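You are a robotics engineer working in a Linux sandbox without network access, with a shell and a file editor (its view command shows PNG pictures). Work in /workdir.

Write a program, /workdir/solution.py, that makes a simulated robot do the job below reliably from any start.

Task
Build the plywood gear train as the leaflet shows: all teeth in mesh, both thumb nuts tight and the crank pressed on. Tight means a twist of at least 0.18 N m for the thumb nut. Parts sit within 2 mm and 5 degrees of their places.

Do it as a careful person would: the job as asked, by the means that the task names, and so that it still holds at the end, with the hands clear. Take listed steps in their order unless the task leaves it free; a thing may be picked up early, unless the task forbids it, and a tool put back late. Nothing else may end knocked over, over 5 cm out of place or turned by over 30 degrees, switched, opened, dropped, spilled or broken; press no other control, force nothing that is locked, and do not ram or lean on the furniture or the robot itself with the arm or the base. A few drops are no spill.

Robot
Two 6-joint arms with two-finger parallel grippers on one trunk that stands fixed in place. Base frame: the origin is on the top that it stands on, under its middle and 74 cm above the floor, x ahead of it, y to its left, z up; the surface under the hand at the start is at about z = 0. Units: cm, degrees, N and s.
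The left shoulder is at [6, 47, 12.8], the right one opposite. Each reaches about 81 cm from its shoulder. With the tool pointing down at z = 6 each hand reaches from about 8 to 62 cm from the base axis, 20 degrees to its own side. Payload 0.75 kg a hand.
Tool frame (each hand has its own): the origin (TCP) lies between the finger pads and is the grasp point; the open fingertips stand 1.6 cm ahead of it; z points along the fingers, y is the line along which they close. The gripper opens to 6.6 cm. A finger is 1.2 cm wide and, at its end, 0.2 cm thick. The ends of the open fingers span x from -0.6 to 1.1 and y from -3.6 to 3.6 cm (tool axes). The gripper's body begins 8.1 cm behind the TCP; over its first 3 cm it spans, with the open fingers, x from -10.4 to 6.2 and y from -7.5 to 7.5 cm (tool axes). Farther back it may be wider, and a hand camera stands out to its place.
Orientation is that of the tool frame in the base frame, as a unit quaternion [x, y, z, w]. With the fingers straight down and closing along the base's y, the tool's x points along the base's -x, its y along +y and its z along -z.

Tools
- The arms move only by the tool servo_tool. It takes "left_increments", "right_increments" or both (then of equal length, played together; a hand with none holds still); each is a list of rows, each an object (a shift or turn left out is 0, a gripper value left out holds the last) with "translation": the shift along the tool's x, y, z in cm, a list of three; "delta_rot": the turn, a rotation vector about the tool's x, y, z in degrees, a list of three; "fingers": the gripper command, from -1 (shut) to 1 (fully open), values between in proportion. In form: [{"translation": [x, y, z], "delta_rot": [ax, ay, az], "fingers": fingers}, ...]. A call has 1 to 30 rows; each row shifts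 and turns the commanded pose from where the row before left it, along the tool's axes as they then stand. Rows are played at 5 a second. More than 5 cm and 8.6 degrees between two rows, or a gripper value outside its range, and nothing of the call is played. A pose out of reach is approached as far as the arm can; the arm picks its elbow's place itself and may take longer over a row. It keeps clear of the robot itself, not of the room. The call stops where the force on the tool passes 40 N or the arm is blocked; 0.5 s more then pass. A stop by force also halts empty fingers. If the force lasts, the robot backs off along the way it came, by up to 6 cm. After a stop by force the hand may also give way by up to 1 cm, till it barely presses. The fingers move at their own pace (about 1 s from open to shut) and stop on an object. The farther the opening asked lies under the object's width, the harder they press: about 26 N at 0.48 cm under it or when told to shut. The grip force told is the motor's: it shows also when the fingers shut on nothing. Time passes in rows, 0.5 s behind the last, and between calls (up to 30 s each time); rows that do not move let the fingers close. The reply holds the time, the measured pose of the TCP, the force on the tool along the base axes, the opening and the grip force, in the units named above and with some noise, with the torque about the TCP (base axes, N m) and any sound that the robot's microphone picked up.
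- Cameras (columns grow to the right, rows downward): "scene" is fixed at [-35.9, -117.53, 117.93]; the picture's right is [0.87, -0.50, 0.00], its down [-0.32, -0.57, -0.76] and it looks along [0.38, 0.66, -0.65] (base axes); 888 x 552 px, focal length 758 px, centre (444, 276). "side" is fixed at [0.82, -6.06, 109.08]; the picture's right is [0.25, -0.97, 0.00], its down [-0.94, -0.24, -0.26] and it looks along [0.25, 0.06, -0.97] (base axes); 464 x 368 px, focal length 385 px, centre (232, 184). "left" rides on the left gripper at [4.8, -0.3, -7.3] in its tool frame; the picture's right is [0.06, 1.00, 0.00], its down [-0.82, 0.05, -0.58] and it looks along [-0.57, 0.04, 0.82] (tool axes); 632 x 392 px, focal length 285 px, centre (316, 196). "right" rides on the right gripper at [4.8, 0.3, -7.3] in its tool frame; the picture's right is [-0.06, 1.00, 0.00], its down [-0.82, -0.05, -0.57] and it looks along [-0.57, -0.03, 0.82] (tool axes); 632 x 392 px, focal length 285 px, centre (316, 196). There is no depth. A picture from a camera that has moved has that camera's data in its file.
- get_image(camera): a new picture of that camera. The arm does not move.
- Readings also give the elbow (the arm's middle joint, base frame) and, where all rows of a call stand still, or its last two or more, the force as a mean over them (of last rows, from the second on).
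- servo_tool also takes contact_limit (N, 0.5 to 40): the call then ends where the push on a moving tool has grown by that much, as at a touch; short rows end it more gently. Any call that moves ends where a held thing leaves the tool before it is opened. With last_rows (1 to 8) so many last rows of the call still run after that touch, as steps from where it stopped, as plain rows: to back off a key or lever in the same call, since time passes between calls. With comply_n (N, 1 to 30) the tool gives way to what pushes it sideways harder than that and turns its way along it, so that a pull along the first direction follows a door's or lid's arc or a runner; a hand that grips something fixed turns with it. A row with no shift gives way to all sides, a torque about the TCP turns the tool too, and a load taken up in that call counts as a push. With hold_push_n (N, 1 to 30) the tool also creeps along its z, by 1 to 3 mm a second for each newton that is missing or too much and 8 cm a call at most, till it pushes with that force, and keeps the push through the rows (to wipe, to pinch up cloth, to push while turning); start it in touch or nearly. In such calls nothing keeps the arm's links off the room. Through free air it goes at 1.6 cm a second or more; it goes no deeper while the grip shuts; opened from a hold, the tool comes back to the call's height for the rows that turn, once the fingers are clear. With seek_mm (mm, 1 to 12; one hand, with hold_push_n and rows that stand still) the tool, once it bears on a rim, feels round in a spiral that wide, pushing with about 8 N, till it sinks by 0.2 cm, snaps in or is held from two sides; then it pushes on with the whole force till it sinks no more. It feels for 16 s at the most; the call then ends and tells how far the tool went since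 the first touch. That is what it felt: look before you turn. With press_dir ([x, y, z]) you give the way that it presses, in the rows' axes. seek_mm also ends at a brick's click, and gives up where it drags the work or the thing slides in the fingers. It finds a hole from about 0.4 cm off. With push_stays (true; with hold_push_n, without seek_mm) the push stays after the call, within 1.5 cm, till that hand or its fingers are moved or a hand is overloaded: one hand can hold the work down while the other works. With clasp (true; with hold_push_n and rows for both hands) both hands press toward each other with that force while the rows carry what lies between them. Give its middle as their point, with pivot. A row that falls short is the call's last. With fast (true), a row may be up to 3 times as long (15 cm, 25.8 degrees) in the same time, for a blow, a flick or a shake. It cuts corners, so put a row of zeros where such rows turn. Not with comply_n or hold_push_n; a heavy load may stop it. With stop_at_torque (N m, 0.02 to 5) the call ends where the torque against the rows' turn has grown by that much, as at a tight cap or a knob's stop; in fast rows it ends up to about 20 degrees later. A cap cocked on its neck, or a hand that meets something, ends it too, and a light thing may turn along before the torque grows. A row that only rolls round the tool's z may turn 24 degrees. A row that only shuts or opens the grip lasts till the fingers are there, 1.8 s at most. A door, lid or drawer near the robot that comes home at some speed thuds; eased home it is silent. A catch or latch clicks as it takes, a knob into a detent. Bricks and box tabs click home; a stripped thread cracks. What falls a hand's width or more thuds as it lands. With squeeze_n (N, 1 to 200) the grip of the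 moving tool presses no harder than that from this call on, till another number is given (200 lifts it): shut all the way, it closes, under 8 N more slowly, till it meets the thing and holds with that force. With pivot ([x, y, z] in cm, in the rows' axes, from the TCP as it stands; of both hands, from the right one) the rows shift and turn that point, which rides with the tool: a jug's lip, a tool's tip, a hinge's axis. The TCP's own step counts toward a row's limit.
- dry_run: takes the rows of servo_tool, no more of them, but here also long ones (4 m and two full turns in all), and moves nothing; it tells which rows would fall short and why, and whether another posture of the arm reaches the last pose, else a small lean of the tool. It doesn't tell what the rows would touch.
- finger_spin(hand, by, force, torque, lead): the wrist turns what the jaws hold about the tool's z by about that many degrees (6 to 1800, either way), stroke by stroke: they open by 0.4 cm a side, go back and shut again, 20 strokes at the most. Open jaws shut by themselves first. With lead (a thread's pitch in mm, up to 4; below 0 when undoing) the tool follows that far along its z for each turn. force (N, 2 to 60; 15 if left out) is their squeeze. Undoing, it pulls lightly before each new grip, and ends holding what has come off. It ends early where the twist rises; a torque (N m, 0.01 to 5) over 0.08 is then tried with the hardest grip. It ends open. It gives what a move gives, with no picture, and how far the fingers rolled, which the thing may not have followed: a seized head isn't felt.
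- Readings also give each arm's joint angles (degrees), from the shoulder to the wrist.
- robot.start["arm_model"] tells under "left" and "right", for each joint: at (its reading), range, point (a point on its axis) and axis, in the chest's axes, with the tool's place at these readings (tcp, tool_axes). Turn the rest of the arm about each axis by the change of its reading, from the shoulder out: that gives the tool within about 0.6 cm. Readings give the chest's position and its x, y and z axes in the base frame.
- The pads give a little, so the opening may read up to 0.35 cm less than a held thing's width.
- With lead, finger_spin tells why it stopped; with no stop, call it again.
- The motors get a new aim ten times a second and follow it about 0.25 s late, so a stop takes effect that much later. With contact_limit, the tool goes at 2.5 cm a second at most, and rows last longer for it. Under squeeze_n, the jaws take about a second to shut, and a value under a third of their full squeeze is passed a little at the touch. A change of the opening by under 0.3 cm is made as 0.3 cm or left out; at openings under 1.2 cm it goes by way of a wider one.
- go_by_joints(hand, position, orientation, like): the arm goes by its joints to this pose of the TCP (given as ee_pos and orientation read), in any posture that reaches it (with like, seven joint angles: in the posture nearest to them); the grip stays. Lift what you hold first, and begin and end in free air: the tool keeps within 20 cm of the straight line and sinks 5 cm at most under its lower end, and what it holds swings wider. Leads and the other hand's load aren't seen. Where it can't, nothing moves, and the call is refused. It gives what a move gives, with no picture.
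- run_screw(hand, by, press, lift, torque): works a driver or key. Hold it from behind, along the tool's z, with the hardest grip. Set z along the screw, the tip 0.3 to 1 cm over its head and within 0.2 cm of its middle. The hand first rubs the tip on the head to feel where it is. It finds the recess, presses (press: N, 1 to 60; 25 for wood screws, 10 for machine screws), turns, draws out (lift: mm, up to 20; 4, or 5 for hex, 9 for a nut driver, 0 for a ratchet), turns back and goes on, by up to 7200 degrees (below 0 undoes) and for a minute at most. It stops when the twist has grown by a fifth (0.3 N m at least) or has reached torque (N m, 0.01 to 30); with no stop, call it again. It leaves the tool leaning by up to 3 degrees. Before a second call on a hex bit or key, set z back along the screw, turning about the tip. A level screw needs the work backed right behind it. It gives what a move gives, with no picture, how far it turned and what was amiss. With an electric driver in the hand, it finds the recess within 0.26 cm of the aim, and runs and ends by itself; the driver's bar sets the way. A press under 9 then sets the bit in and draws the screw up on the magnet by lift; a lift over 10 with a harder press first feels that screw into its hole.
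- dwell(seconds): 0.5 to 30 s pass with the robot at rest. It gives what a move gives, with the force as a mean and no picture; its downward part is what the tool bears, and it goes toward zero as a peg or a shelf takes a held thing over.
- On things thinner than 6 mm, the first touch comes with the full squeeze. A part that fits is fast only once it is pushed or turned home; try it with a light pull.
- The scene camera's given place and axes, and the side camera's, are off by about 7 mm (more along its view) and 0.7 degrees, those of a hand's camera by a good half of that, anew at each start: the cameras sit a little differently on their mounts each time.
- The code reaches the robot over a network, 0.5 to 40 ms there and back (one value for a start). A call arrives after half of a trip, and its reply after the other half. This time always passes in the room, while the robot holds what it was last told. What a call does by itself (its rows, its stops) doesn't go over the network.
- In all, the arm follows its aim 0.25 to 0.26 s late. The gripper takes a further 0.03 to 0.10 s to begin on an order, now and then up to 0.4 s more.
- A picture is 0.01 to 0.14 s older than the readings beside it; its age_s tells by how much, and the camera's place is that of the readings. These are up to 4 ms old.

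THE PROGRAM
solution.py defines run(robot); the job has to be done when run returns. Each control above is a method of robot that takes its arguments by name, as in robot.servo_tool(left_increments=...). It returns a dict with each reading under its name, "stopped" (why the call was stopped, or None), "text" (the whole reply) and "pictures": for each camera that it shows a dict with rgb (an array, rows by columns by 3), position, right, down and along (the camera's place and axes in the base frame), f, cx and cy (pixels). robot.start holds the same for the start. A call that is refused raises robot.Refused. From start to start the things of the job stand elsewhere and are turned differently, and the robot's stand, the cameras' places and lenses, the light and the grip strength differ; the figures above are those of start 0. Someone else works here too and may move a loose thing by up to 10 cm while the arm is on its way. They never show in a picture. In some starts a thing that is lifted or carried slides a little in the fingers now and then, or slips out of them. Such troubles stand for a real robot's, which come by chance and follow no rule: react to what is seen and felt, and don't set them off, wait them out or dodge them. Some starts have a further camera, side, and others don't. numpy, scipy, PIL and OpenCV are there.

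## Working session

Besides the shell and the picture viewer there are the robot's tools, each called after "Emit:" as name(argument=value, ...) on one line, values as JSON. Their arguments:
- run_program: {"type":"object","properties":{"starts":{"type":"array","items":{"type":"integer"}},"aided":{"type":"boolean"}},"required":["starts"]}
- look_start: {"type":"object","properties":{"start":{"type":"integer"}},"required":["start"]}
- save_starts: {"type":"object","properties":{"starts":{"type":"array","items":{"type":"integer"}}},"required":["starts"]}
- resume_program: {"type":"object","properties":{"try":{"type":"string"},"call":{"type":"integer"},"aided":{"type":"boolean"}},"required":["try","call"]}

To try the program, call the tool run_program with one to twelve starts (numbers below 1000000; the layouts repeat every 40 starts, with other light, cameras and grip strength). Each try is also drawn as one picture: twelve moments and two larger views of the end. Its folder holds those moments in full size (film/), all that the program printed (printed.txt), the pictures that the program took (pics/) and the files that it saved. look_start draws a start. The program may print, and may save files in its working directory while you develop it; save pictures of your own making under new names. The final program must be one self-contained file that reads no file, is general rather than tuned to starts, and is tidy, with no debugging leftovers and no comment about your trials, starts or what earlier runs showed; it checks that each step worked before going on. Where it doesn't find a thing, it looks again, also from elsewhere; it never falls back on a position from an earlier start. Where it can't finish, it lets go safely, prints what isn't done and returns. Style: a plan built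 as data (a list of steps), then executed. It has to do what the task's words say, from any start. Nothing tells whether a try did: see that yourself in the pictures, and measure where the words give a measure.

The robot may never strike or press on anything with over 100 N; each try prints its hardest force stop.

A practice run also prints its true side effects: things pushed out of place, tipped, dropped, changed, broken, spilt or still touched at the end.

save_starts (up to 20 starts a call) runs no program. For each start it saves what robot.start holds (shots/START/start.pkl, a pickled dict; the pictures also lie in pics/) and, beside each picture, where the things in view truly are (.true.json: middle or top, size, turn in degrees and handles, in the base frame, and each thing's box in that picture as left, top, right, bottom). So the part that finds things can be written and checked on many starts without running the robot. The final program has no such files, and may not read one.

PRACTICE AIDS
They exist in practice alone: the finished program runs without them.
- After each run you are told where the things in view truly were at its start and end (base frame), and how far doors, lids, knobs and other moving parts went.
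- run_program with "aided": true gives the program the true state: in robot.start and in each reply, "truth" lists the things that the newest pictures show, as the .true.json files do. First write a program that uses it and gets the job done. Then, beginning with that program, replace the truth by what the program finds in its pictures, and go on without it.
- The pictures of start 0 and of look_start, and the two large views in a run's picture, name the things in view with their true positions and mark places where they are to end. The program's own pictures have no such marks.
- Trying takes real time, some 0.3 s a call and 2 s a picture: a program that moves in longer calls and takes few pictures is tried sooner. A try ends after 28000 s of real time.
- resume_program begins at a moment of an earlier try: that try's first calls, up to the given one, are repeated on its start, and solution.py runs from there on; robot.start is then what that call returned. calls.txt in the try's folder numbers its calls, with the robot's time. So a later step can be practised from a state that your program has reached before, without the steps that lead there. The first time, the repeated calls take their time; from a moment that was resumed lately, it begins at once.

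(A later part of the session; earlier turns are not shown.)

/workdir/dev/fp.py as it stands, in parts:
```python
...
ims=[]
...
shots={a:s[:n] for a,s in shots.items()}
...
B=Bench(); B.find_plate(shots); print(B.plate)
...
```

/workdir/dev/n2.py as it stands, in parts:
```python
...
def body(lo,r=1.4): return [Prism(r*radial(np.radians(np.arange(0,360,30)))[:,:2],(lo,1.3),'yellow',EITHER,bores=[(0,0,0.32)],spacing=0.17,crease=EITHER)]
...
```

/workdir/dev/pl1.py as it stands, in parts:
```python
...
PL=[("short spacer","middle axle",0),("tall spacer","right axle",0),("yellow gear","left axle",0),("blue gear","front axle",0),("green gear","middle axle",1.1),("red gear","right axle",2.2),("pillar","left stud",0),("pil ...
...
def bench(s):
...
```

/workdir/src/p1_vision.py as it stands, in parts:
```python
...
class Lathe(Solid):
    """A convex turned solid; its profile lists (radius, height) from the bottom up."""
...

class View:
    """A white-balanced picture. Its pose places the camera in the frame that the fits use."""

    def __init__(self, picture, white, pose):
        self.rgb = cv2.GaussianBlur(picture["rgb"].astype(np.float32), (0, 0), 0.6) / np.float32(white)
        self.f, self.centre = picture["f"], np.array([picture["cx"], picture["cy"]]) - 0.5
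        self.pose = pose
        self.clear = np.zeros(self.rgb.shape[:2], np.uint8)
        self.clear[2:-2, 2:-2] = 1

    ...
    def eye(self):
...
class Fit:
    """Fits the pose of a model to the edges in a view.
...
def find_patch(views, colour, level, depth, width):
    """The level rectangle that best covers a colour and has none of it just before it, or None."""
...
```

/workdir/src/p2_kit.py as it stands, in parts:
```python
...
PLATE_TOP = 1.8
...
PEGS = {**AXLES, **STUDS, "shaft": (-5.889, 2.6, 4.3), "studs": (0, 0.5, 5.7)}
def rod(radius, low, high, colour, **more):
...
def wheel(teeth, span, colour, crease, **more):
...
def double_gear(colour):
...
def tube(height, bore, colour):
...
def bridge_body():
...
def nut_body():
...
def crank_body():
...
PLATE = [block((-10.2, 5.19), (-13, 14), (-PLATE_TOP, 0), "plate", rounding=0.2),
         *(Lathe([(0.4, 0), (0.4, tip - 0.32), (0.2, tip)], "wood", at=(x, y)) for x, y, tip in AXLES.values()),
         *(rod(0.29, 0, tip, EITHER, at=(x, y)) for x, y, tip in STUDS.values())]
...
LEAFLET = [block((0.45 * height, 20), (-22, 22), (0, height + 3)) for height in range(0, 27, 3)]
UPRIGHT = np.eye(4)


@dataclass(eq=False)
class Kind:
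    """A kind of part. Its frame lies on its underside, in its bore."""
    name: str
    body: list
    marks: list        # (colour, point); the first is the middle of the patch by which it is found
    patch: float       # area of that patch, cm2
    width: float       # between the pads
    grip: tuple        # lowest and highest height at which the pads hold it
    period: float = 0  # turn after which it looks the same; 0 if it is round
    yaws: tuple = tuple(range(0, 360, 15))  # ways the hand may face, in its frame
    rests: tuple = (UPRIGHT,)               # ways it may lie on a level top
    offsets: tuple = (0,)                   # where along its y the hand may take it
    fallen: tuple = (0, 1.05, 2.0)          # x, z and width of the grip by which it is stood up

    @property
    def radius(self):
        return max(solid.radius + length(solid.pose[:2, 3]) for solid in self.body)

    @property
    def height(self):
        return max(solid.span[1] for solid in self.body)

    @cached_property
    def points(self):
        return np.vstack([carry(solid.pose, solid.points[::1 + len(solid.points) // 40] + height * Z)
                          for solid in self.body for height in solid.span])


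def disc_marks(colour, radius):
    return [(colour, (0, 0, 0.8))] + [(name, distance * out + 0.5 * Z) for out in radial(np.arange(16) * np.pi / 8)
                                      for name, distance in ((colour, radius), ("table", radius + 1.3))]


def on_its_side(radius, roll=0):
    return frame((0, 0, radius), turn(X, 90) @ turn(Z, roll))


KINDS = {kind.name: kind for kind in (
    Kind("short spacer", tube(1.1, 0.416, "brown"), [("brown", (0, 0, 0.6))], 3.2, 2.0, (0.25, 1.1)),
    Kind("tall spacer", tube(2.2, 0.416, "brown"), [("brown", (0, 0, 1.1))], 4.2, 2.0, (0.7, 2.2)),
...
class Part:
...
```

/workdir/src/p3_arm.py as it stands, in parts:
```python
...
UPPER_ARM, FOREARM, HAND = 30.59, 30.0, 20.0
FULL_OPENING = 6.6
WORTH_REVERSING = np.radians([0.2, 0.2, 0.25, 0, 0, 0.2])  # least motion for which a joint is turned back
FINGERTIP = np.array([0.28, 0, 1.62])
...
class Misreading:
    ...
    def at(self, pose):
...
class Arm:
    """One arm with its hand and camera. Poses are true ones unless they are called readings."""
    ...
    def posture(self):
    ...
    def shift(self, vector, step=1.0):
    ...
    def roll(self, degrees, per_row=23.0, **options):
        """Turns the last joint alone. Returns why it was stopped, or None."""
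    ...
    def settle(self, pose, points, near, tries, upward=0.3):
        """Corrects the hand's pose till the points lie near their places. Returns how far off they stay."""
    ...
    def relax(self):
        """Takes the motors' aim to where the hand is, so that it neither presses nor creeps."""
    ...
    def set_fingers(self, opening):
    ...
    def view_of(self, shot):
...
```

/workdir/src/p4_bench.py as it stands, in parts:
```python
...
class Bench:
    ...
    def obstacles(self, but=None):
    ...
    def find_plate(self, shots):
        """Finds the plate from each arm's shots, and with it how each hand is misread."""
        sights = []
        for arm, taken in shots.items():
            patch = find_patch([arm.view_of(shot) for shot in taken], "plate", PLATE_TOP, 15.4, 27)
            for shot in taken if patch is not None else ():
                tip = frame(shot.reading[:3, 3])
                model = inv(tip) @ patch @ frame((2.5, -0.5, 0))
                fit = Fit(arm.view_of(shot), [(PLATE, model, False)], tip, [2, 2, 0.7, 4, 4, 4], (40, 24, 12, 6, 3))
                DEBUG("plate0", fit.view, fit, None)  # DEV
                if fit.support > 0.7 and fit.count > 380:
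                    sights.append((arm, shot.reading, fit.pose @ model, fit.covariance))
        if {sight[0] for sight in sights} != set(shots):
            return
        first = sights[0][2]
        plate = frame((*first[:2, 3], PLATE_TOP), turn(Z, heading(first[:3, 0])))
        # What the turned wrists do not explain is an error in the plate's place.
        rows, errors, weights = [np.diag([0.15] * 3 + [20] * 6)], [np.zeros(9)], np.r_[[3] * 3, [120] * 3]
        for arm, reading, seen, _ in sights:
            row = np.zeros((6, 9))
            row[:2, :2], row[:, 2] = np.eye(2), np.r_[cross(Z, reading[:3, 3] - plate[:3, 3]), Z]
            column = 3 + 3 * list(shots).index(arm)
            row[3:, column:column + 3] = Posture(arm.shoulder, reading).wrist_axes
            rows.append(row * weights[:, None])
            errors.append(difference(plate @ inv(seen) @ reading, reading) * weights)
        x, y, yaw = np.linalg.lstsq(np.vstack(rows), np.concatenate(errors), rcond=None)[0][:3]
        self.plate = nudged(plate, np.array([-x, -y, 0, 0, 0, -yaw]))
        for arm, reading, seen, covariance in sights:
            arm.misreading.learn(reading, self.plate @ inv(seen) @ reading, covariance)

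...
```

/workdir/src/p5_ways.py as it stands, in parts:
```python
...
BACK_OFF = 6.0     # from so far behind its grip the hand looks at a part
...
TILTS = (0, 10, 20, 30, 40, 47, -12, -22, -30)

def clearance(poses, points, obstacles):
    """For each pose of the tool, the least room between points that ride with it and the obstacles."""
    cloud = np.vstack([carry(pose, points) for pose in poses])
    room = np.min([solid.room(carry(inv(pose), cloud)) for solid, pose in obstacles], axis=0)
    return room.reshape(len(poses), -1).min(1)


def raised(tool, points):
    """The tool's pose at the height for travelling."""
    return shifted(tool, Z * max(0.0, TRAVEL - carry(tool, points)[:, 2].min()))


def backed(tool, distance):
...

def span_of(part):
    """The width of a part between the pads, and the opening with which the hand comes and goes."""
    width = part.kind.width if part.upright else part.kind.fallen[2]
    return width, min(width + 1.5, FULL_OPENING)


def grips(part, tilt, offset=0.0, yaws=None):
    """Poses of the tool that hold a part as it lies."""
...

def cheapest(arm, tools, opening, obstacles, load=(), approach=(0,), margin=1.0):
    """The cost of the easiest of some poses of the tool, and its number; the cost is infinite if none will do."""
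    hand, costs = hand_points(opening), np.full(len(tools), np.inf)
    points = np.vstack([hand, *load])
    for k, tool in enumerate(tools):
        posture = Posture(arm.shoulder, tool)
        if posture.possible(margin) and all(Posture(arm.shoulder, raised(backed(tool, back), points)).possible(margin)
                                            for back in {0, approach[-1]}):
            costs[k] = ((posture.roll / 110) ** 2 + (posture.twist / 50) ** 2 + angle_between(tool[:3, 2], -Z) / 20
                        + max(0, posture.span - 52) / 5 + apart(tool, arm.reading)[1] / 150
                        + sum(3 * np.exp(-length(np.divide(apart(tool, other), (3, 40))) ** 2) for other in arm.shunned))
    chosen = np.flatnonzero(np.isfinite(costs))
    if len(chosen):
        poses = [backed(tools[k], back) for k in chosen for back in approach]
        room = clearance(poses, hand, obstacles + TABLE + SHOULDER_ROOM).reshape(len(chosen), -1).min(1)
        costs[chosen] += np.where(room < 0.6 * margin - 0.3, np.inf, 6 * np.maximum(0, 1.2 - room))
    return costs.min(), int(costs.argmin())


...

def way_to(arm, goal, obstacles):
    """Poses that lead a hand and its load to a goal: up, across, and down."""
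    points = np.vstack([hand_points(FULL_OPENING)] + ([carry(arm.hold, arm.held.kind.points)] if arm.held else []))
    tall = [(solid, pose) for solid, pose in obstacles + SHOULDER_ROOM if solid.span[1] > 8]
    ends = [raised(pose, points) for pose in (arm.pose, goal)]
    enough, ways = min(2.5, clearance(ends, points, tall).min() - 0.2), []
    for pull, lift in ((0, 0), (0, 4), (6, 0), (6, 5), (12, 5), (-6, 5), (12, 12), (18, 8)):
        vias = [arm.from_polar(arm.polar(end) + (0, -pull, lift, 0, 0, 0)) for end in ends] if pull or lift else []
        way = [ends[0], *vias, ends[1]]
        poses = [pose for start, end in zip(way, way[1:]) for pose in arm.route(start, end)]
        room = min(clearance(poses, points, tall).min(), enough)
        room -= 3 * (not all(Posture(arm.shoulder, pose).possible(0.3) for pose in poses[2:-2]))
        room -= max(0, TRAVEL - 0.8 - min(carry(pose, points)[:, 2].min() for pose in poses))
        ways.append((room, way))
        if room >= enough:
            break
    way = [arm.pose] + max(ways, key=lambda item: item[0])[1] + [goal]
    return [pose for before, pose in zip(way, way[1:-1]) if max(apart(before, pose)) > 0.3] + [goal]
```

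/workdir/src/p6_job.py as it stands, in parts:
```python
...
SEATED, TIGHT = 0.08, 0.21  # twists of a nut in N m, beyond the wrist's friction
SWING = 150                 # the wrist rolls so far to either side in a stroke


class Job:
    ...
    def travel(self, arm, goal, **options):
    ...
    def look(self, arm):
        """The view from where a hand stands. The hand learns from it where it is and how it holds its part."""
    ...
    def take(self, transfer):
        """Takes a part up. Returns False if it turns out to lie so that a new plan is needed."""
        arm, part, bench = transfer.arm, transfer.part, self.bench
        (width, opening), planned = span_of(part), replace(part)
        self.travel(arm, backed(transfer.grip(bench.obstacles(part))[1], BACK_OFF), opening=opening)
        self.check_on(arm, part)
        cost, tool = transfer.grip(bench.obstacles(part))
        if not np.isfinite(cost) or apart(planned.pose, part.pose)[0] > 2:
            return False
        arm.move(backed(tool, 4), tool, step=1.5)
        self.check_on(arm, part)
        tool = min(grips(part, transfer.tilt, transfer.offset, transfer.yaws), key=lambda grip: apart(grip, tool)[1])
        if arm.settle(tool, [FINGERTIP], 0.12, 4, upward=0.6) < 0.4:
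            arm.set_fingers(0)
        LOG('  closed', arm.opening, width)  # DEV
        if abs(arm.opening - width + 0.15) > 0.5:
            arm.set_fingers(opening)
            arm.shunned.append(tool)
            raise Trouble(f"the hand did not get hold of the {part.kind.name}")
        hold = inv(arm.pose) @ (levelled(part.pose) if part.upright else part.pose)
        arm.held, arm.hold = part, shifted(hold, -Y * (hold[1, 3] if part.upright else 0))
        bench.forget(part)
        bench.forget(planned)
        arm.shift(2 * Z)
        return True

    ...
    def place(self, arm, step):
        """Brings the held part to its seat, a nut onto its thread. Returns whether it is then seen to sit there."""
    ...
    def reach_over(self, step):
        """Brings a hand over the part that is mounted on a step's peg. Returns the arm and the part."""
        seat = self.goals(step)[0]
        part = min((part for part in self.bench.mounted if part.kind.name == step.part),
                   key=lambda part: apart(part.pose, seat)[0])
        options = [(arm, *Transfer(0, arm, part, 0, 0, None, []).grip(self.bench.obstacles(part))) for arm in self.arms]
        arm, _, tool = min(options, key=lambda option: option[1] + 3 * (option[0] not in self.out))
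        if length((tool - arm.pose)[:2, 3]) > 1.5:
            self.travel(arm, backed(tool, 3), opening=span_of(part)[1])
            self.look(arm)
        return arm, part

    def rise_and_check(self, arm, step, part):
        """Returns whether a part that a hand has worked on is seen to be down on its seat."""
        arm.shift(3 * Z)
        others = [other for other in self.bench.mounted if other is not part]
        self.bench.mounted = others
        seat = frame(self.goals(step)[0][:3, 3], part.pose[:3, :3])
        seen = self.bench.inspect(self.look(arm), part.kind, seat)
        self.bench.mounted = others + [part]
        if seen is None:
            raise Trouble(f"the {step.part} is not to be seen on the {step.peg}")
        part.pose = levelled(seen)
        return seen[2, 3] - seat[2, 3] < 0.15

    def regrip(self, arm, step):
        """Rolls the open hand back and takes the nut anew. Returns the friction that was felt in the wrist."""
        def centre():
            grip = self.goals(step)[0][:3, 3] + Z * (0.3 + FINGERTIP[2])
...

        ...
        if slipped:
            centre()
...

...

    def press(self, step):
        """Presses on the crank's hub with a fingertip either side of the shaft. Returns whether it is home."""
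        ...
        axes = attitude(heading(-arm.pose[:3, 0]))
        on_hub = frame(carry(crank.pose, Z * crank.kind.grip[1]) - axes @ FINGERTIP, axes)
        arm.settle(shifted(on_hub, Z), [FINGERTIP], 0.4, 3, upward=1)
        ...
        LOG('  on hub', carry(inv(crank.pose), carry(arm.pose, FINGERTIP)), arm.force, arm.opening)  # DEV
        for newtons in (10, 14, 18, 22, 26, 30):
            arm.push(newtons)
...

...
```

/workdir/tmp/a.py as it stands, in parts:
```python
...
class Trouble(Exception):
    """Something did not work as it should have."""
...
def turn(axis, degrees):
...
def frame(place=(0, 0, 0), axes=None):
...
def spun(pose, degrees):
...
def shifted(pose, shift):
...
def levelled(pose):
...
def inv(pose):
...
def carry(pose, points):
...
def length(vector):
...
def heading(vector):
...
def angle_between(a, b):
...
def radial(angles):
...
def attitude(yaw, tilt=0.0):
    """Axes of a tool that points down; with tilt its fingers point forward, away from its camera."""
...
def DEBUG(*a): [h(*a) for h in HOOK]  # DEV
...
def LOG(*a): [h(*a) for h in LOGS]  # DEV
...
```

```bash
cd /workdir/src; python - <<'E'
def sub(f,a,b):
    t=open(f).read(); assert t.count(a)==1,(f,a,t.count(a)); open(f,'w').write(t.replace(a,b))
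sub('p1_vision.py','''class View:
    """A white-balanced''','''def balanced(rgb, white):
    """A white-balanced picture. Channels that are overexposed are made up as they are on pale wood."""
    red, green, blue = cv2.split(rgb.astype(np.float32) / np.float32(white))
    lost = np.clip((rgb.astype(np.float32) - 245) / 8, 0, 1)
    green += lost[..., 1] * np.maximum(1.19 * blue - green, 0) * (blue < green)
    red += lost[..., 0] * np.maximum(1.08 * green - red, 0)
    return cv2.GaussianBlur(cv2.merge([red, green, blue]), (0, 0), 0.6)


class View:
    """A white-balanced''')
sub('p1_vision.py','''cv2.GaussianBlur(picture["rgb"].astype(np.float32), (0, 0), 0.6) / np.float32(white)''','''balanced(picture["rgb"], white)''')
sub('p4_bench.py','''        sights = []
        for arm, taken in shots.items():
            patch = find_patch([arm.view_of(shot) for shot in taken], "plate", PLATE_TOP, 15.4, 27)
            for shot in taken if patch is not None else ():
                tip = frame(shot.reading[:3, 3])
                model = inv(tip) @ patch @ frame((2.5, -0.5, 0))
                fit = Fit(arm.view_of(shot), [(PLATE, model, False)], tip, [2, 2, 0.7, 4, 4, 4], (40, 24, 12, 6, 3))
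                DEBUG("plate0", fit.view, fit, None)  # DEV
                if fit.support > 0.7 and fit.count > 380:
                    sights.append((arm, shot.reading, fit.pose @ model, fit.covariance))
''','''        sights = []
        patches = [find_patch(list(map(arm.view_of, shots[arm])), "plate", PLATE_TOP, 15.4, 27) for arm in shots]
        for arm, tried in zip(shots, (patches, patches[::-1])):
            for shot, patch in product(shots[arm], tried):
                if patch is None or sights and sights[-1][1] is shot.reading:
                    continue
                tip = frame(shot.reading[:3, 3])
                model = inv(tip) @ patch @ frame((2.5, -0.5, 0))
                fit = Fit(arm.view_of(shot), [(PLATE, model, False)], tip, [2, 2, 0.7, 4, 4, 4], (40, 24, 12, 6, 3))
                DEBUG("plate0", fit.view, fit, None)  # DEV
                if fit.support > 0.7 and fit.count > 380:
                    sights.append((arm, shot.reading, fit.pose @ model, fit.covariance))
''')
# kit: pinches
t=open('p2_kit.py').read()
a,b=t.index('@dataclass(eq=False)\nclass Kind'),t.index('    @property\n    def radius(self):')
t=t[:a]+'''@dataclass
class Pinch:
    """A way to hold a part."""
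    width: float          # between the pads
    heights: tuple        # the lowest and the highest at which they hold it, above its underside
    yaws: tuple = tuple(range(0, 360, 15))  # ways the hand may face that hold it alike
    at: tuple = (0, 0, 0)                   # the middle of the grip, in the part's frame

    @property
    def opening(self):
        """With which the hand comes and goes."""
        return min(self.width + 1.5, FULL_OPENING)


@dataclass(eq=False)
class Kind:
    """A kind of part. Its frame lies on its underside, in its bore."""
    name: str
    body: list
    marks: list                # (colour, point); the first is the middle of the patch by which it is found
    patch: float               # area of that patch, cm2
    pinches: list              # when it is upright
    period: float = 0          # turn after which it looks the same; 0 if it is round
    rests: tuple = (UPRIGHT,)  # ways it may lie on a level top
    fallen: tuple = ()         # pinches when it lies on its side; their yaws count from its bore's direction

'''+t[b:]
a,b=t.index('KINDS = {kind.name'),t.index('@dataclass(eq=False)\nclass Part')
t=t[:a]+'''def tube_kind(name, height, bore, colour, patch, lowest):
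    return Kind(name, tube(height, bore, colour), [(colour, (0, 0, height / 2))], patch, [Pinch(2.0, (lowest, height))])


BY_TEETH, BY_HUB = Pinch(4.55, (0.85, 1.8), tuple(range(0, 360, 36))), Pinch(2.2, (0.85, 1.8))
KINDS = {kind.name: kind for kind in (
    tube_kind("short spacer", 1.1, 0.416, "brown", 3.2, 0.25),
    tube_kind("tall spacer", 2.2, 0.416, "brown", 4.2, 0.7),
    tube_kind("pillar", 4.1, 0.33, "black", 6.0, 2.95),
    Kind("yellow gear", double_gear("yellow"), disc_marks("yellow", 3.4), 42, [BY_TEETH], 36),
    Kind("green gear", double_gear("green"), disc_marks("green", 3.4), 42, [BY_TEETH], 36),
    Kind("red gear", [wheel(18, (0, 0.6), "red", "red"), rod(1.1, 0.6, 1.8, None, bore=0.415)],
         disc_marks("red", 3.0), 38, [BY_HUB], 20),
    Kind("blue gear", [wheel(14, (0, 0.6), "blue", "blue"), rod(1.1, 0.6, 3.05, None),
                       Lathe([(0.61, 3.05), (0.61, 3.97), (0.43, 4.3)], "wood")],
         disc_marks("blue", 2.2), 22, [replace(BY_HUB, heights=(1.3, 2.8))], 360 / 14),
    Kind("bridge", bridge_body(), [("green", (0, -0.5, 0.6)), ("yellow", (0.65, 5.5, 0.6)), ("red", (0.65, -6.1, 0.6)),
                                   ("bridge", (0, 9, 0.6)), ("bridge", (0, -9, 0.6))], 2.0,
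         [Pinch(2.4, (-0.35, 0.6), (yaw,), (0, y, 0)) for yaw in (90, 270) for y in (0, -2.8, 2.8)],
         360, (frame((0, 0, 1.4)),)),
    Kind("thumb nut", nut_body(), [("brass", (0, 0, 1.0))], 6.0, [Pinch(2.75, (0.3, 1.3), tuple(range(15, 360, 30)))], 30),
    Kind("crank", crank_body(), [("orange", (0, 0, 0.6)), ("orange", (-0.8, 0, 0.6)), ("burnt", (1.9, 0, 0.2)),
                                 ("burnt", (3.1, 0, 0.2)), ("knob", (2.7, 0, 2.7)), ("knob", (2.7, 0, 1.9))], 3.5,
         [Pinch(2.4, (0.2, 1.2), (yaw,)) for yaw in (0, 180)],
         360, (on_its_side(1.2, -8), on_its_side(1.2, 188), UPRIGHT),
         (*(Pinch(4.7, (0.2, 2.0), (yaw,), (1.15, 0, 1.05)) for yaw in (0, 180)),
          *(Pinch(1.2, (0.2, 2.0), (yaw,), (0, 0, 0.6)) for yaw in (90, 270)))),
)}


'''+t[b:]
t=t.replace("UPRIGHT = np.eye(4)\n","UPRIGHT = np.eye(4)\nFULL_OPENING = 6.6\n")
open('p2_kit.py','w').write(t)
sub('p3_arm.py','FULL_OPENING = 6.6\n','')

t=open('p5_ways.py').read()
a,b=t.index('def clearance('),t.index('def raised(')
t=t[:a]+'''def clearance(poses, points, obstacles):
    """For each pose of the tool, the least room between points that ride with it and the obstacles, up to 9 cm."""
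    cloud = np.vstack([carry(pose, points) for pose in poses])
    low, high, room = cloud.min(0), cloud.max(0), np.full(len(cloud), 9.0)
    for solid, pose in obstacles:
        if np.maximum(low - pose[:3, 3], pose[:3, 3] - high)[:2].max() < solid.radius + 9:
            room = np.minimum(room, solid.room(carry(inv(pose), cloud)))
    return room.reshape(len(poses), -1).min(1)


'''+t[b:]
a,b=t.index('def span_of('),t.index('def cheapest(')
t=t[:a]+'''def grips(part, pinch, tilt):
    """Poses of the tool that hold a part as it lies."""
    place, (low, high) = carry(part.pose, pinch.at), pinch.heights
    if part.upright:
        base = frame((*place[:2], part.pose[2, 3]), turn(Z, heading(part.pose[:3, 0])))
    else:
        base = frame((*place[:2], part.pose[2, 3] - part.kind.body[0].radius), turn(Z, heading(part.pose[:3, 2])))
    depth, (cosine, sine, _) = min(0.65, (high - low) / 2), np.abs(radial(np.radians(tilt)))
    pad = FINGERTIP * (part.kind.name != "thumb nut", 0, 1) - depth * Z  # a nut has to lie on the wrist's axis
    point = Z * (low + depth * cosine + 0.49 * sine)
    return [base @ frame(point - attitude(yaw, tilt) @ pad, attitude(yaw, tilt)) for yaw in pinch.yaws]


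'''+t[b:]
a,b=t.index('@dataclass\nclass Transfer'),t.index('def way_to(')
t=t[:a]+'''@dataclass
class Transfer:
    """How one arm brings a part to one of some goals."""
    arm: Arm
    part: Part
    pinch: Pinch
    tilt: float = 0.0
    cost: float = 0.0
    hold: np.ndarray = None
    goals: list = None

    def grip(self, obstacles, margin=0.0):
        """The cost of the best grip on the part where it now lies, and that grip."""
        tools = grips(self.part, self.pinch, self.tilt)
        cost, k = cheapest(self.arm, tools, self.pinch.opening, obstacles, (), (0, 3, BACK_OFF), margin)
        return cost + abs(self.pinch.at[1]) / 3, tools[k]


def transfers(arms, part, obstacles, tilts):
    """The ways to take a part, the easiest first."""
    options = []
    for arm, pinch, tilt in product(arms, part.kind.pinches if part.upright else part.kind.fallen, tilts):
        cost, tool = Transfer(arm, part, pinch, tilt).grip(obstacles, 1.0)
        if np.isfinite(cost):
            options.append(Transfer(arm, part, pinch, tilt, cost, inv(tool) @ part.pose))
    return sorted(options, key=lambda option: option.cost)


def best_transfer(options, goals, obstacles):
    """The easiest of the ways to take a part that also gets it to a goal, or None."""
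    best = None
    for option in options:
        if best and option.cost > best.cost:
            break
        tools, load = [goal @ inv(option.hold) for goal in goals], carry(option.hold, option.part.kind.points)
        cost = option.cost + cheapest(option.arm, tools, option.pinch.opening, obstacles, [load])[0]
        if cost < (best.cost if best else np.inf):
            best = replace(option, cost=cost, goals=goals)
    return best


def steep(options):
    """Of the ways to take a fallen part, those from which the hand can stand it up."""
    return [option for option in options if angle_between(option.hold[:3, 2], -Z) < 68]


def standing_poses(part, spot):
    """Poses in which a part may be let go to stand at a spot. One that has lain on its side may still lean."""
    leans = (0,) if part.upright else (-19, 19)
    return [frame(spot + Z * part.kind.body[0].radius * abs(np.sin(np.radians(lean))), turn(Z, spin) @ turn(X, lean))
            for spin in range(0, 360, 15) for lean in leans]


def lying_poses(part, spot):
    """Poses in which a fallen part lies at a spot as it lies now, facing this way or that."""
    return [frame(spot + Z * part.kind.body[0].radius, turn(Z, spin) @ part.pose[:3, :3]) for spin in range(0, 360, 30)]


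def free_spots(part, goal, arms, obstacles):
    """Free places on the table, those first that suit the arm nearest to the part and the one nearest to its goal."""
    spots = np.array([(x, y, 0) for x in range(8, 58, 3) for y in range(-42, 43, 3)], float)
    room = clearance(list(map(frame, spots)), [0.1 * Z], obstacles) - part.kind.radius
    users = [min(arms, key=lambda arm: length(arm.shoulder - pose[:3, 3])) for pose in (part.pose, goal)]
    costs = np.linalg.norm(spots - goal[:3, 3], axis=1) / 8 - (0 if part.upright else room / 2)
    for arm in users:
        costs += np.maximum(0, np.abs(np.linalg.norm(spots - arm.shoulder, axis=1) - 40) - 8) ** 2 / 8
    return [spots[k] for k in np.argsort(costs) if room[k] > 2.5]


def plan_transfer(arms, part, goals, tilts, obstacles):
    """The next transfer of a part: to a goal, or to a free spot from which it gets there more easily. Or None."""
    def onward(pose, allowed):
        return transfers(arms, Part(part.kind, pose), obstacles, allowed)

    direct = best_transfer(onward(part.pose, tilts), goals, obstacles) if part.upright else None
    if direct and direct.cost < 5 or part.kind.name == "bridge":
        return direct
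    options, spots = onward(part.pose, TILTS), free_spots(part, goals[0], arms, obstacles)
    plans = [(direct.cost - 4, direct)] if direct else []
    for spot in spots[:60] if part.upright else spots[:160:2]:
        first = best_transfer(steep(options), standing_poses(part, spot), obstacles)
        second = first and best_transfer(onward(frame(spot, goals[0][:3, :3]), tilts), goals, obstacles)
        if second or first and not part.upright:
            plans.append((first.cost + (second.cost if second else 10), first))
        if len(plans) > 3:
            break
    # Where a fallen part cannot be stood up as it lies, it is first laid somewhere else.
    for spot in spots[:120:3] if not plans and not part.upright else ():
        for pose in lying_poses(part, spot):
            first = best_transfer(options, [pose], obstacles)
            second = first and steep(onward(pose, (40, -30)))
            if second:
                plans.append((first.cost + 2 * second[0].cost, first))
        if len(plans) > 12:
            break
    return min(plans, key=lambda plan: plan[0])[1] if plans else None


'''+t[b:]
open('p5_ways.py','w').write(t)

sub('p6_job.py','''        (width, opening), planned = span_of(part), replace(part)
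        self.travel(arm, backed(transfer.grip(bench.obstacles(part))[1], BACK_OFF), opening=opening)''','''        pinch, planned = transfer.pinch, replace(part)
        self.travel(arm, backed(transfer.grip(bench.obstacles(part))[1], BACK_OFF), opening=pinch.opening)''')
sub('p6_job.py','grips(part, transfer.tilt, transfer.offset, transfer.yaws)','grips(part, pinch, transfer.tilt)')
sub('p6_job.py','''arm.opening, width)  # DEV
        if abs(arm.opening - width + 0.15) > 0.5:
            arm.set_fingers(opening)''','''arm.opening, pinch.width)  # DEV
        if abs(arm.opening - pinch.width + 0.15) > 0.5:
            arm.set_fingers(pinch.opening)''')
sub('p6_job.py','''        arm.held, arm.hold = part, shifted(hold, -Y * (hold[1, 3] if part.upright else 0))''','''        arm.held, arm.hold = part, shifted(hold, -Y * carry(hold, pinch.at)[1])''')
t=open('p6_job.py').read()
a,b=t.index('        options = [(arm, *Transfer(0'),t.index('    def rise_and_check(')
t=t[:a]+'''        options = [(arm, *Transfer(arm, part, pinch).grip(self.bench.obstacles(part)))
                   for arm, pinch in product(self.arms, part.kind.pinches)]
        arm, _, tool = min(options, key=lambda option: option[1] + 3 * (option[0] not in self.out))
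        if length((tool - arm.pose)[:2, 3]) > 1.5:
            self.travel(arm, backed(tool, 3), opening=part.kind.pinches[0].opening)
            self.look(arm)
        return arm, part

'''+t[b:]
a,b=t.index('    def regrip('),t.index('    def press(')
t=t[:a]+'''    def regrip(self, arm, nut, careful):
        """Rolls the open hand back and takes the nut anew. Returns the friction that was felt in the wrist."""
        pinch = nut.kind.pinches[0]
        arm.set_fingers(pinch.opening)
        if careful:
            arm.shift(Z * max(0.0, nut.pose[2, 3] + 2 - carry(arm.pose, FINGERTIP)[2]))
        arm.roll(-30 * round((SWING + arm.posture.roll) / 30))
        friction = abs(arm.torque)
        if careful:
            self.look(arm)
        grip = frame(nut.pose[:3, 3] + Z * (FINGERTIP[2] + 0.5), attitude(heading(-arm.pose[:3, 0])))
        arm.settle(grip, [FINGERTIP], 0.14, 4, upward=0.9)
        arm.set_fingers(0)
        arm.relax()
        return friction

    def twist(self, arm, friction):
        """Turns a nut that has met its seat on in small steps. Returns the twist that it has borne."""
        twists, width = [0.0, 0.0], arm.opening
        while len(twists) < 20 and max(twists[:-4], default=0) < 0.12 and arm.opening > width - 0.15:
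            arm.roll(4, 2.5)
            twists.append(arm.torque - friction)
            LOG('   twist', round(arm.torque, 2), round(arm.posture.roll, 1), arm.opening)  # DEV
        return sorted(twists)[-2]

    def tighten(self, step):
        """Runs a nut down stroke by stroke and twists it. Returns whether it is felt and seen to be tight."""
        (arm, nut), frictions, seated = self.reach_over(step), [], False
        for stroke in range(16):
            slipped = arm.opening < nut.kind.pinches[0].width - 0.3
            frictions.append(self.regrip(arm, nut, slipped or not stroke))
            if not seated:
                seated = arm.roll(SWING - arm.posture.roll, 12, stop_at_torque=SEATED)
                LOG('  stroke', round(carry(arm.pose, FINGERTIP)[2] - 6.5, 2), round(arm.torque, 2), round(frictions[-1], 2), round(arm.posture.roll), arm.opening, self.robot.log[-1][2][arm.side + '_grip_force'], bool(seated))  # DEV
                nut.pose[2, 3] = max(PLATE_TOP + step.seat, nut.pose[2, 3] - PITCH * SWING / 180)
                continue
            twist = self.twist(arm, np.median(frictions))
            LOG('  twisted', round(twist, 2), np.median(frictions))  # DEV
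            if twist > TIGHT:
                arm.set_fingers(nut.kind.pinches[0].opening)
                return self.rise_and_check(arm, step, nut)
            seated = twist > SEATED
        raise Trouble(f"the {step.part} does not come tight")

'''+t[b:]
t=t.replace("Z * crank.kind.grip[1])","Z * crank.kind.body[0].span[1])")
t=t.replace("SWING = 150                 # the wrist rolls so far to either side in a stroke\n","SWING = 150                 # the wrist rolls so far to either side in a stroke\nPITCH = 0.1                 # of the studs' thread\n")
t=t.replace("for newtons in (10, 14, 18, 22, 26, 30):","for newtons in (15, 22, 30):")
open('p6_job.py','w').write(t)
E
grep -n "span_of\|\.width\|kind.grip" p*.py | grep -v "pinch"; cd ../dev; python fp.py 022_start7 | tail -16; cat > pl3.py <<'E'
from pl1 import *
for s in map(int,sys.argv[1:]) if sys.argv[1:] else range(40):
    arms=[Arm(R,h) for h in('left','right')]; B=bench(s); t0=time.time()
    part=[p for p in B.loose if p.kind.name=='crank'][0]; B.loose=[part]
    for name,peg,z in PL[:-1]: B.mounted.append(Part(KINDS[name],B.plate@frame((*PEGS[peg][:2],z))))
    goals=[spun(B.plate@frame((*PEGS['shaft'][:2],3.05)),-90)]; o=''
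    for hop in range(5):
        T=plan_transfer(arms,part,goals,(0,10),B.obstacles(part))
        if T is None: o+='NONE!!!!'; break
        o+=f'{T.arm.side[0]}{T.tilt}w{T.pinch.width}({T.cost:.0f})'
        if T.goals is goals: break
        if len(T.goals)>1:
            k=cheapest(T.arm,[g@inv(T.hold) for g in T.goals],T.pinch.opening,B.obstacles(part),[carry(T.hold,part.kind.points)],margin=0)[1]
            part.pose=levelled(shifted(T.goals[k],-Z*T.goals[k][2,3]))
        else: part.pose=T.goals[0]
        o+=f'>{part.pose[:2,3].round().astype(int)}'
    print(s,o,f'{time.time()-t0:.0f}s',flush=True)
E
timeout 560 python pl3.py
```

```text
p2_kit.py:85:        return min(self.width + 1.5, FULL_OPENING)
plate0 642 0.93 [28.4 32.4 25.6]
plate0 294 0.39 [25.2 23.7 25. ]
plate0 677 0.94 [31.6 27.3 26.3]
plate0 438 0.92 [22.2  5.6 25.8]
plate0 361 0.95 [11.2 22.2 25.7]
plate0 97 0.86 [15.7 20.  27.1]
plate0 534 0.87 [ 26.9 -43.1  25.7]
plate0 560 0.89 [ 29.2 -30.8  25.6]
plate0 630 0.93 [ 29.3 -17.9  25.5]
plate0 677 0.94 [26.4 -5.1 25.5]
plate0 41 0.76 [ 12.3 -22.8  25.8]
plate0 0 0.0 [ 11.9 -24.   26. ]
[[ 1.   -0.    0.   30.54]
 [ 0.    1.    0.    9.14]
 [ 0.    0.    1.    1.8 ]
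 [ 0.    0.    0.    1.  ]]
0 r40w4.7(7)>[14 -9]r0w2.4(4) 2s
1 r10w1.2(4)>[14  3]l-30w4.7(7)>[17  6]l0w2.4(5) 6s
2 r40w4.7(7)>[14 -3]l0w2.4(3) 2s
3 r0w1.2(6)>[14  3]l-30w4.7(7)>[14  9]l0w2.4(5) 10s
4 l-30w4.7(10)>[11  9]l10w2.4(5) 2s
5 r-30w4.7(8)>[8 9]l0w2.4(3)>[11 12]l0w2.4(5) 3s
6 r0w4.7(2)>[11  3]l-30w4.7(7)>[14 12]l0w2.4(5) 8s
7 r-30w4.7(10)>[8 9]l0w2.4(7) 4s
8 r40w4.7(8)>[11  6]l0w2.4(7) 2s
9 r0w1.2(2)>[  8 -18]r-30w4.7(7)>[  8 -15]r0w2.4(5) 9s
10 r-30w4.7(7)>[17 -3]r0w2.4(5) 1s
11 r40w4.7(8)>[14 -3]l0w2.4(3) 2s
12 r0w1.2(2)>[ 14 -12]r-30w4.7(7)>[ 14 -15]r0w2.4(5) 6s
13 r40w4.7(8)>[ 11 -12]r0w2.4(4) 2s
14 r40w4.7(8)>[14 -3]l0w2.4(3) 1s
15 r40w4.7(7)>[11 -6]l0w2.4(4) 2s
16 r0w4.7(3)>[11  6]r-30w4.7(6)>[11 18]l0w2.4(5) 9s
17 r-30w4.7(7)>[17  3]l0w2.4(5) 2s
18 r0w1.2(2)>[ 14 -15]r-30w4.7(7)>[14 -6]r0w2.4(4) 6s
19 r-30w4.7(7)>[14  0]l0w2.4(4) 1s
20 r-30w4.7(7)>[17 -6]r0w2.4(5) 1s
21 r0w1.2(2)>[11  6]r-30w4.7(6)>[11 18]l0w2.4(5) 10s
22 r0w1.2(1)>[  8 -15]r-30w4.7(8)>[  8 -18]r0w2.4(5) 7s
23 l0w1.2(1)>[14 12]l-30w4.7(7)>[11 12]l0w2.4(5) 6s
24 r-30w4.7(8)>[  8 -15]r0w2.4(5) 1s
25 r0w1.2(2)>[11 -9]r40w4.7(8)>[11 -9]l10w2.4(5) 6s
26 r-30w4.7(7)>[14  0]l0w2.4(4) 1s
27 r0w4.7(2)>[14  3]l-30w4.7(7)>[17  6]l0w2.4(5) 7s
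28 r-30w4.7(8)>[17 -6]r0w2.4(5) 1s
29 r0w4.7(2)>[11  6]r-30w4.7(6)>[11 18]l0w2.4(5) 6s
30 r-22w1.2(3)>[14 -3]r40w4.7(7)>[14 -9]r0w2.4(4) 3s
31 r40w4.7(7)>[ 14 -15]r0w2.4(4) 1s
32 r-30w4.7(7)>[11  9]r10w2.4(5) 1s
33 r0w4.7(0)>[ 14 -12]l-30w4.7(7)>[ 14 -15]r0w2.4(5) 3s
34 r40w4.7(12)>[14  0]r0w2.4(4) 1s
35 r0w1.2(1)>[ 14 -12]r-30w4.7(7)>[17 -3]r0w2.4(5) 3s
36 r-30w4.7(8)>[ 11 -15]r0w2.4(5) 1s
37 r0w4.7(1)>[ 14 -12]r-30w4.7(7)>[ 14 -15]r0w2.4(5) 2s
38 r40w4.7(8)>[ 11 -15]r10w2.4(6) 1s
39 r0w4.7(1)>[ 11 -15]l40w4.7(6)>[ 8 15]l0w2.4(4) 3s
```

```bash
cd /workdir; ls; wc -l src/*; cat src/build.py
```

```text
dev
pics
runs
shots
solution.py
src
src_bak_018
start0
tmp
   14 src/build.py
   64 src/hooks.py
  121 src/p0_geometry.py
  344 src/p1_vision.py
  165 src/p2_kit.py
  309 src/p3_arm.py
  201 src/p4_bench.py
  177 src/p5_ways.py
  441 src/p6_job.py
   13 src/p9_survey_test.py
    2 src/x_crank.py
   27 src/x_dry.py
    1 src/x_end.py
   13 src/x_jit.py
    1 src/x_nut.py
    1 src/x_plan.py
   23 src/x_scr.py
 1917 total
import sys,re
args=sys.argv[1:]; final='final' in args
files=[a for a in args if a.endswith('.py')]
import glob,os
os.chdir('/workdir/src')
base=sorted(f for f in glob.glob('p[0-8]_*.py'))
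out=[]
for f in base+files+([] if final else ['hooks.py']):
    t=open(f).read()
    t=re.sub(r'^from p\d_\w+ import \*\n\n?','',t,flags=re.M)
    if final: t=''.join(l for l in t.splitlines(True) if '# DEV' not in l)
    out.append(t.strip('\n'))
open('/workdir/solution.py','w').write('\n\n\n'.join(out)+'\n')
print(sum(t.count('\n') for t in out),'lines')
```

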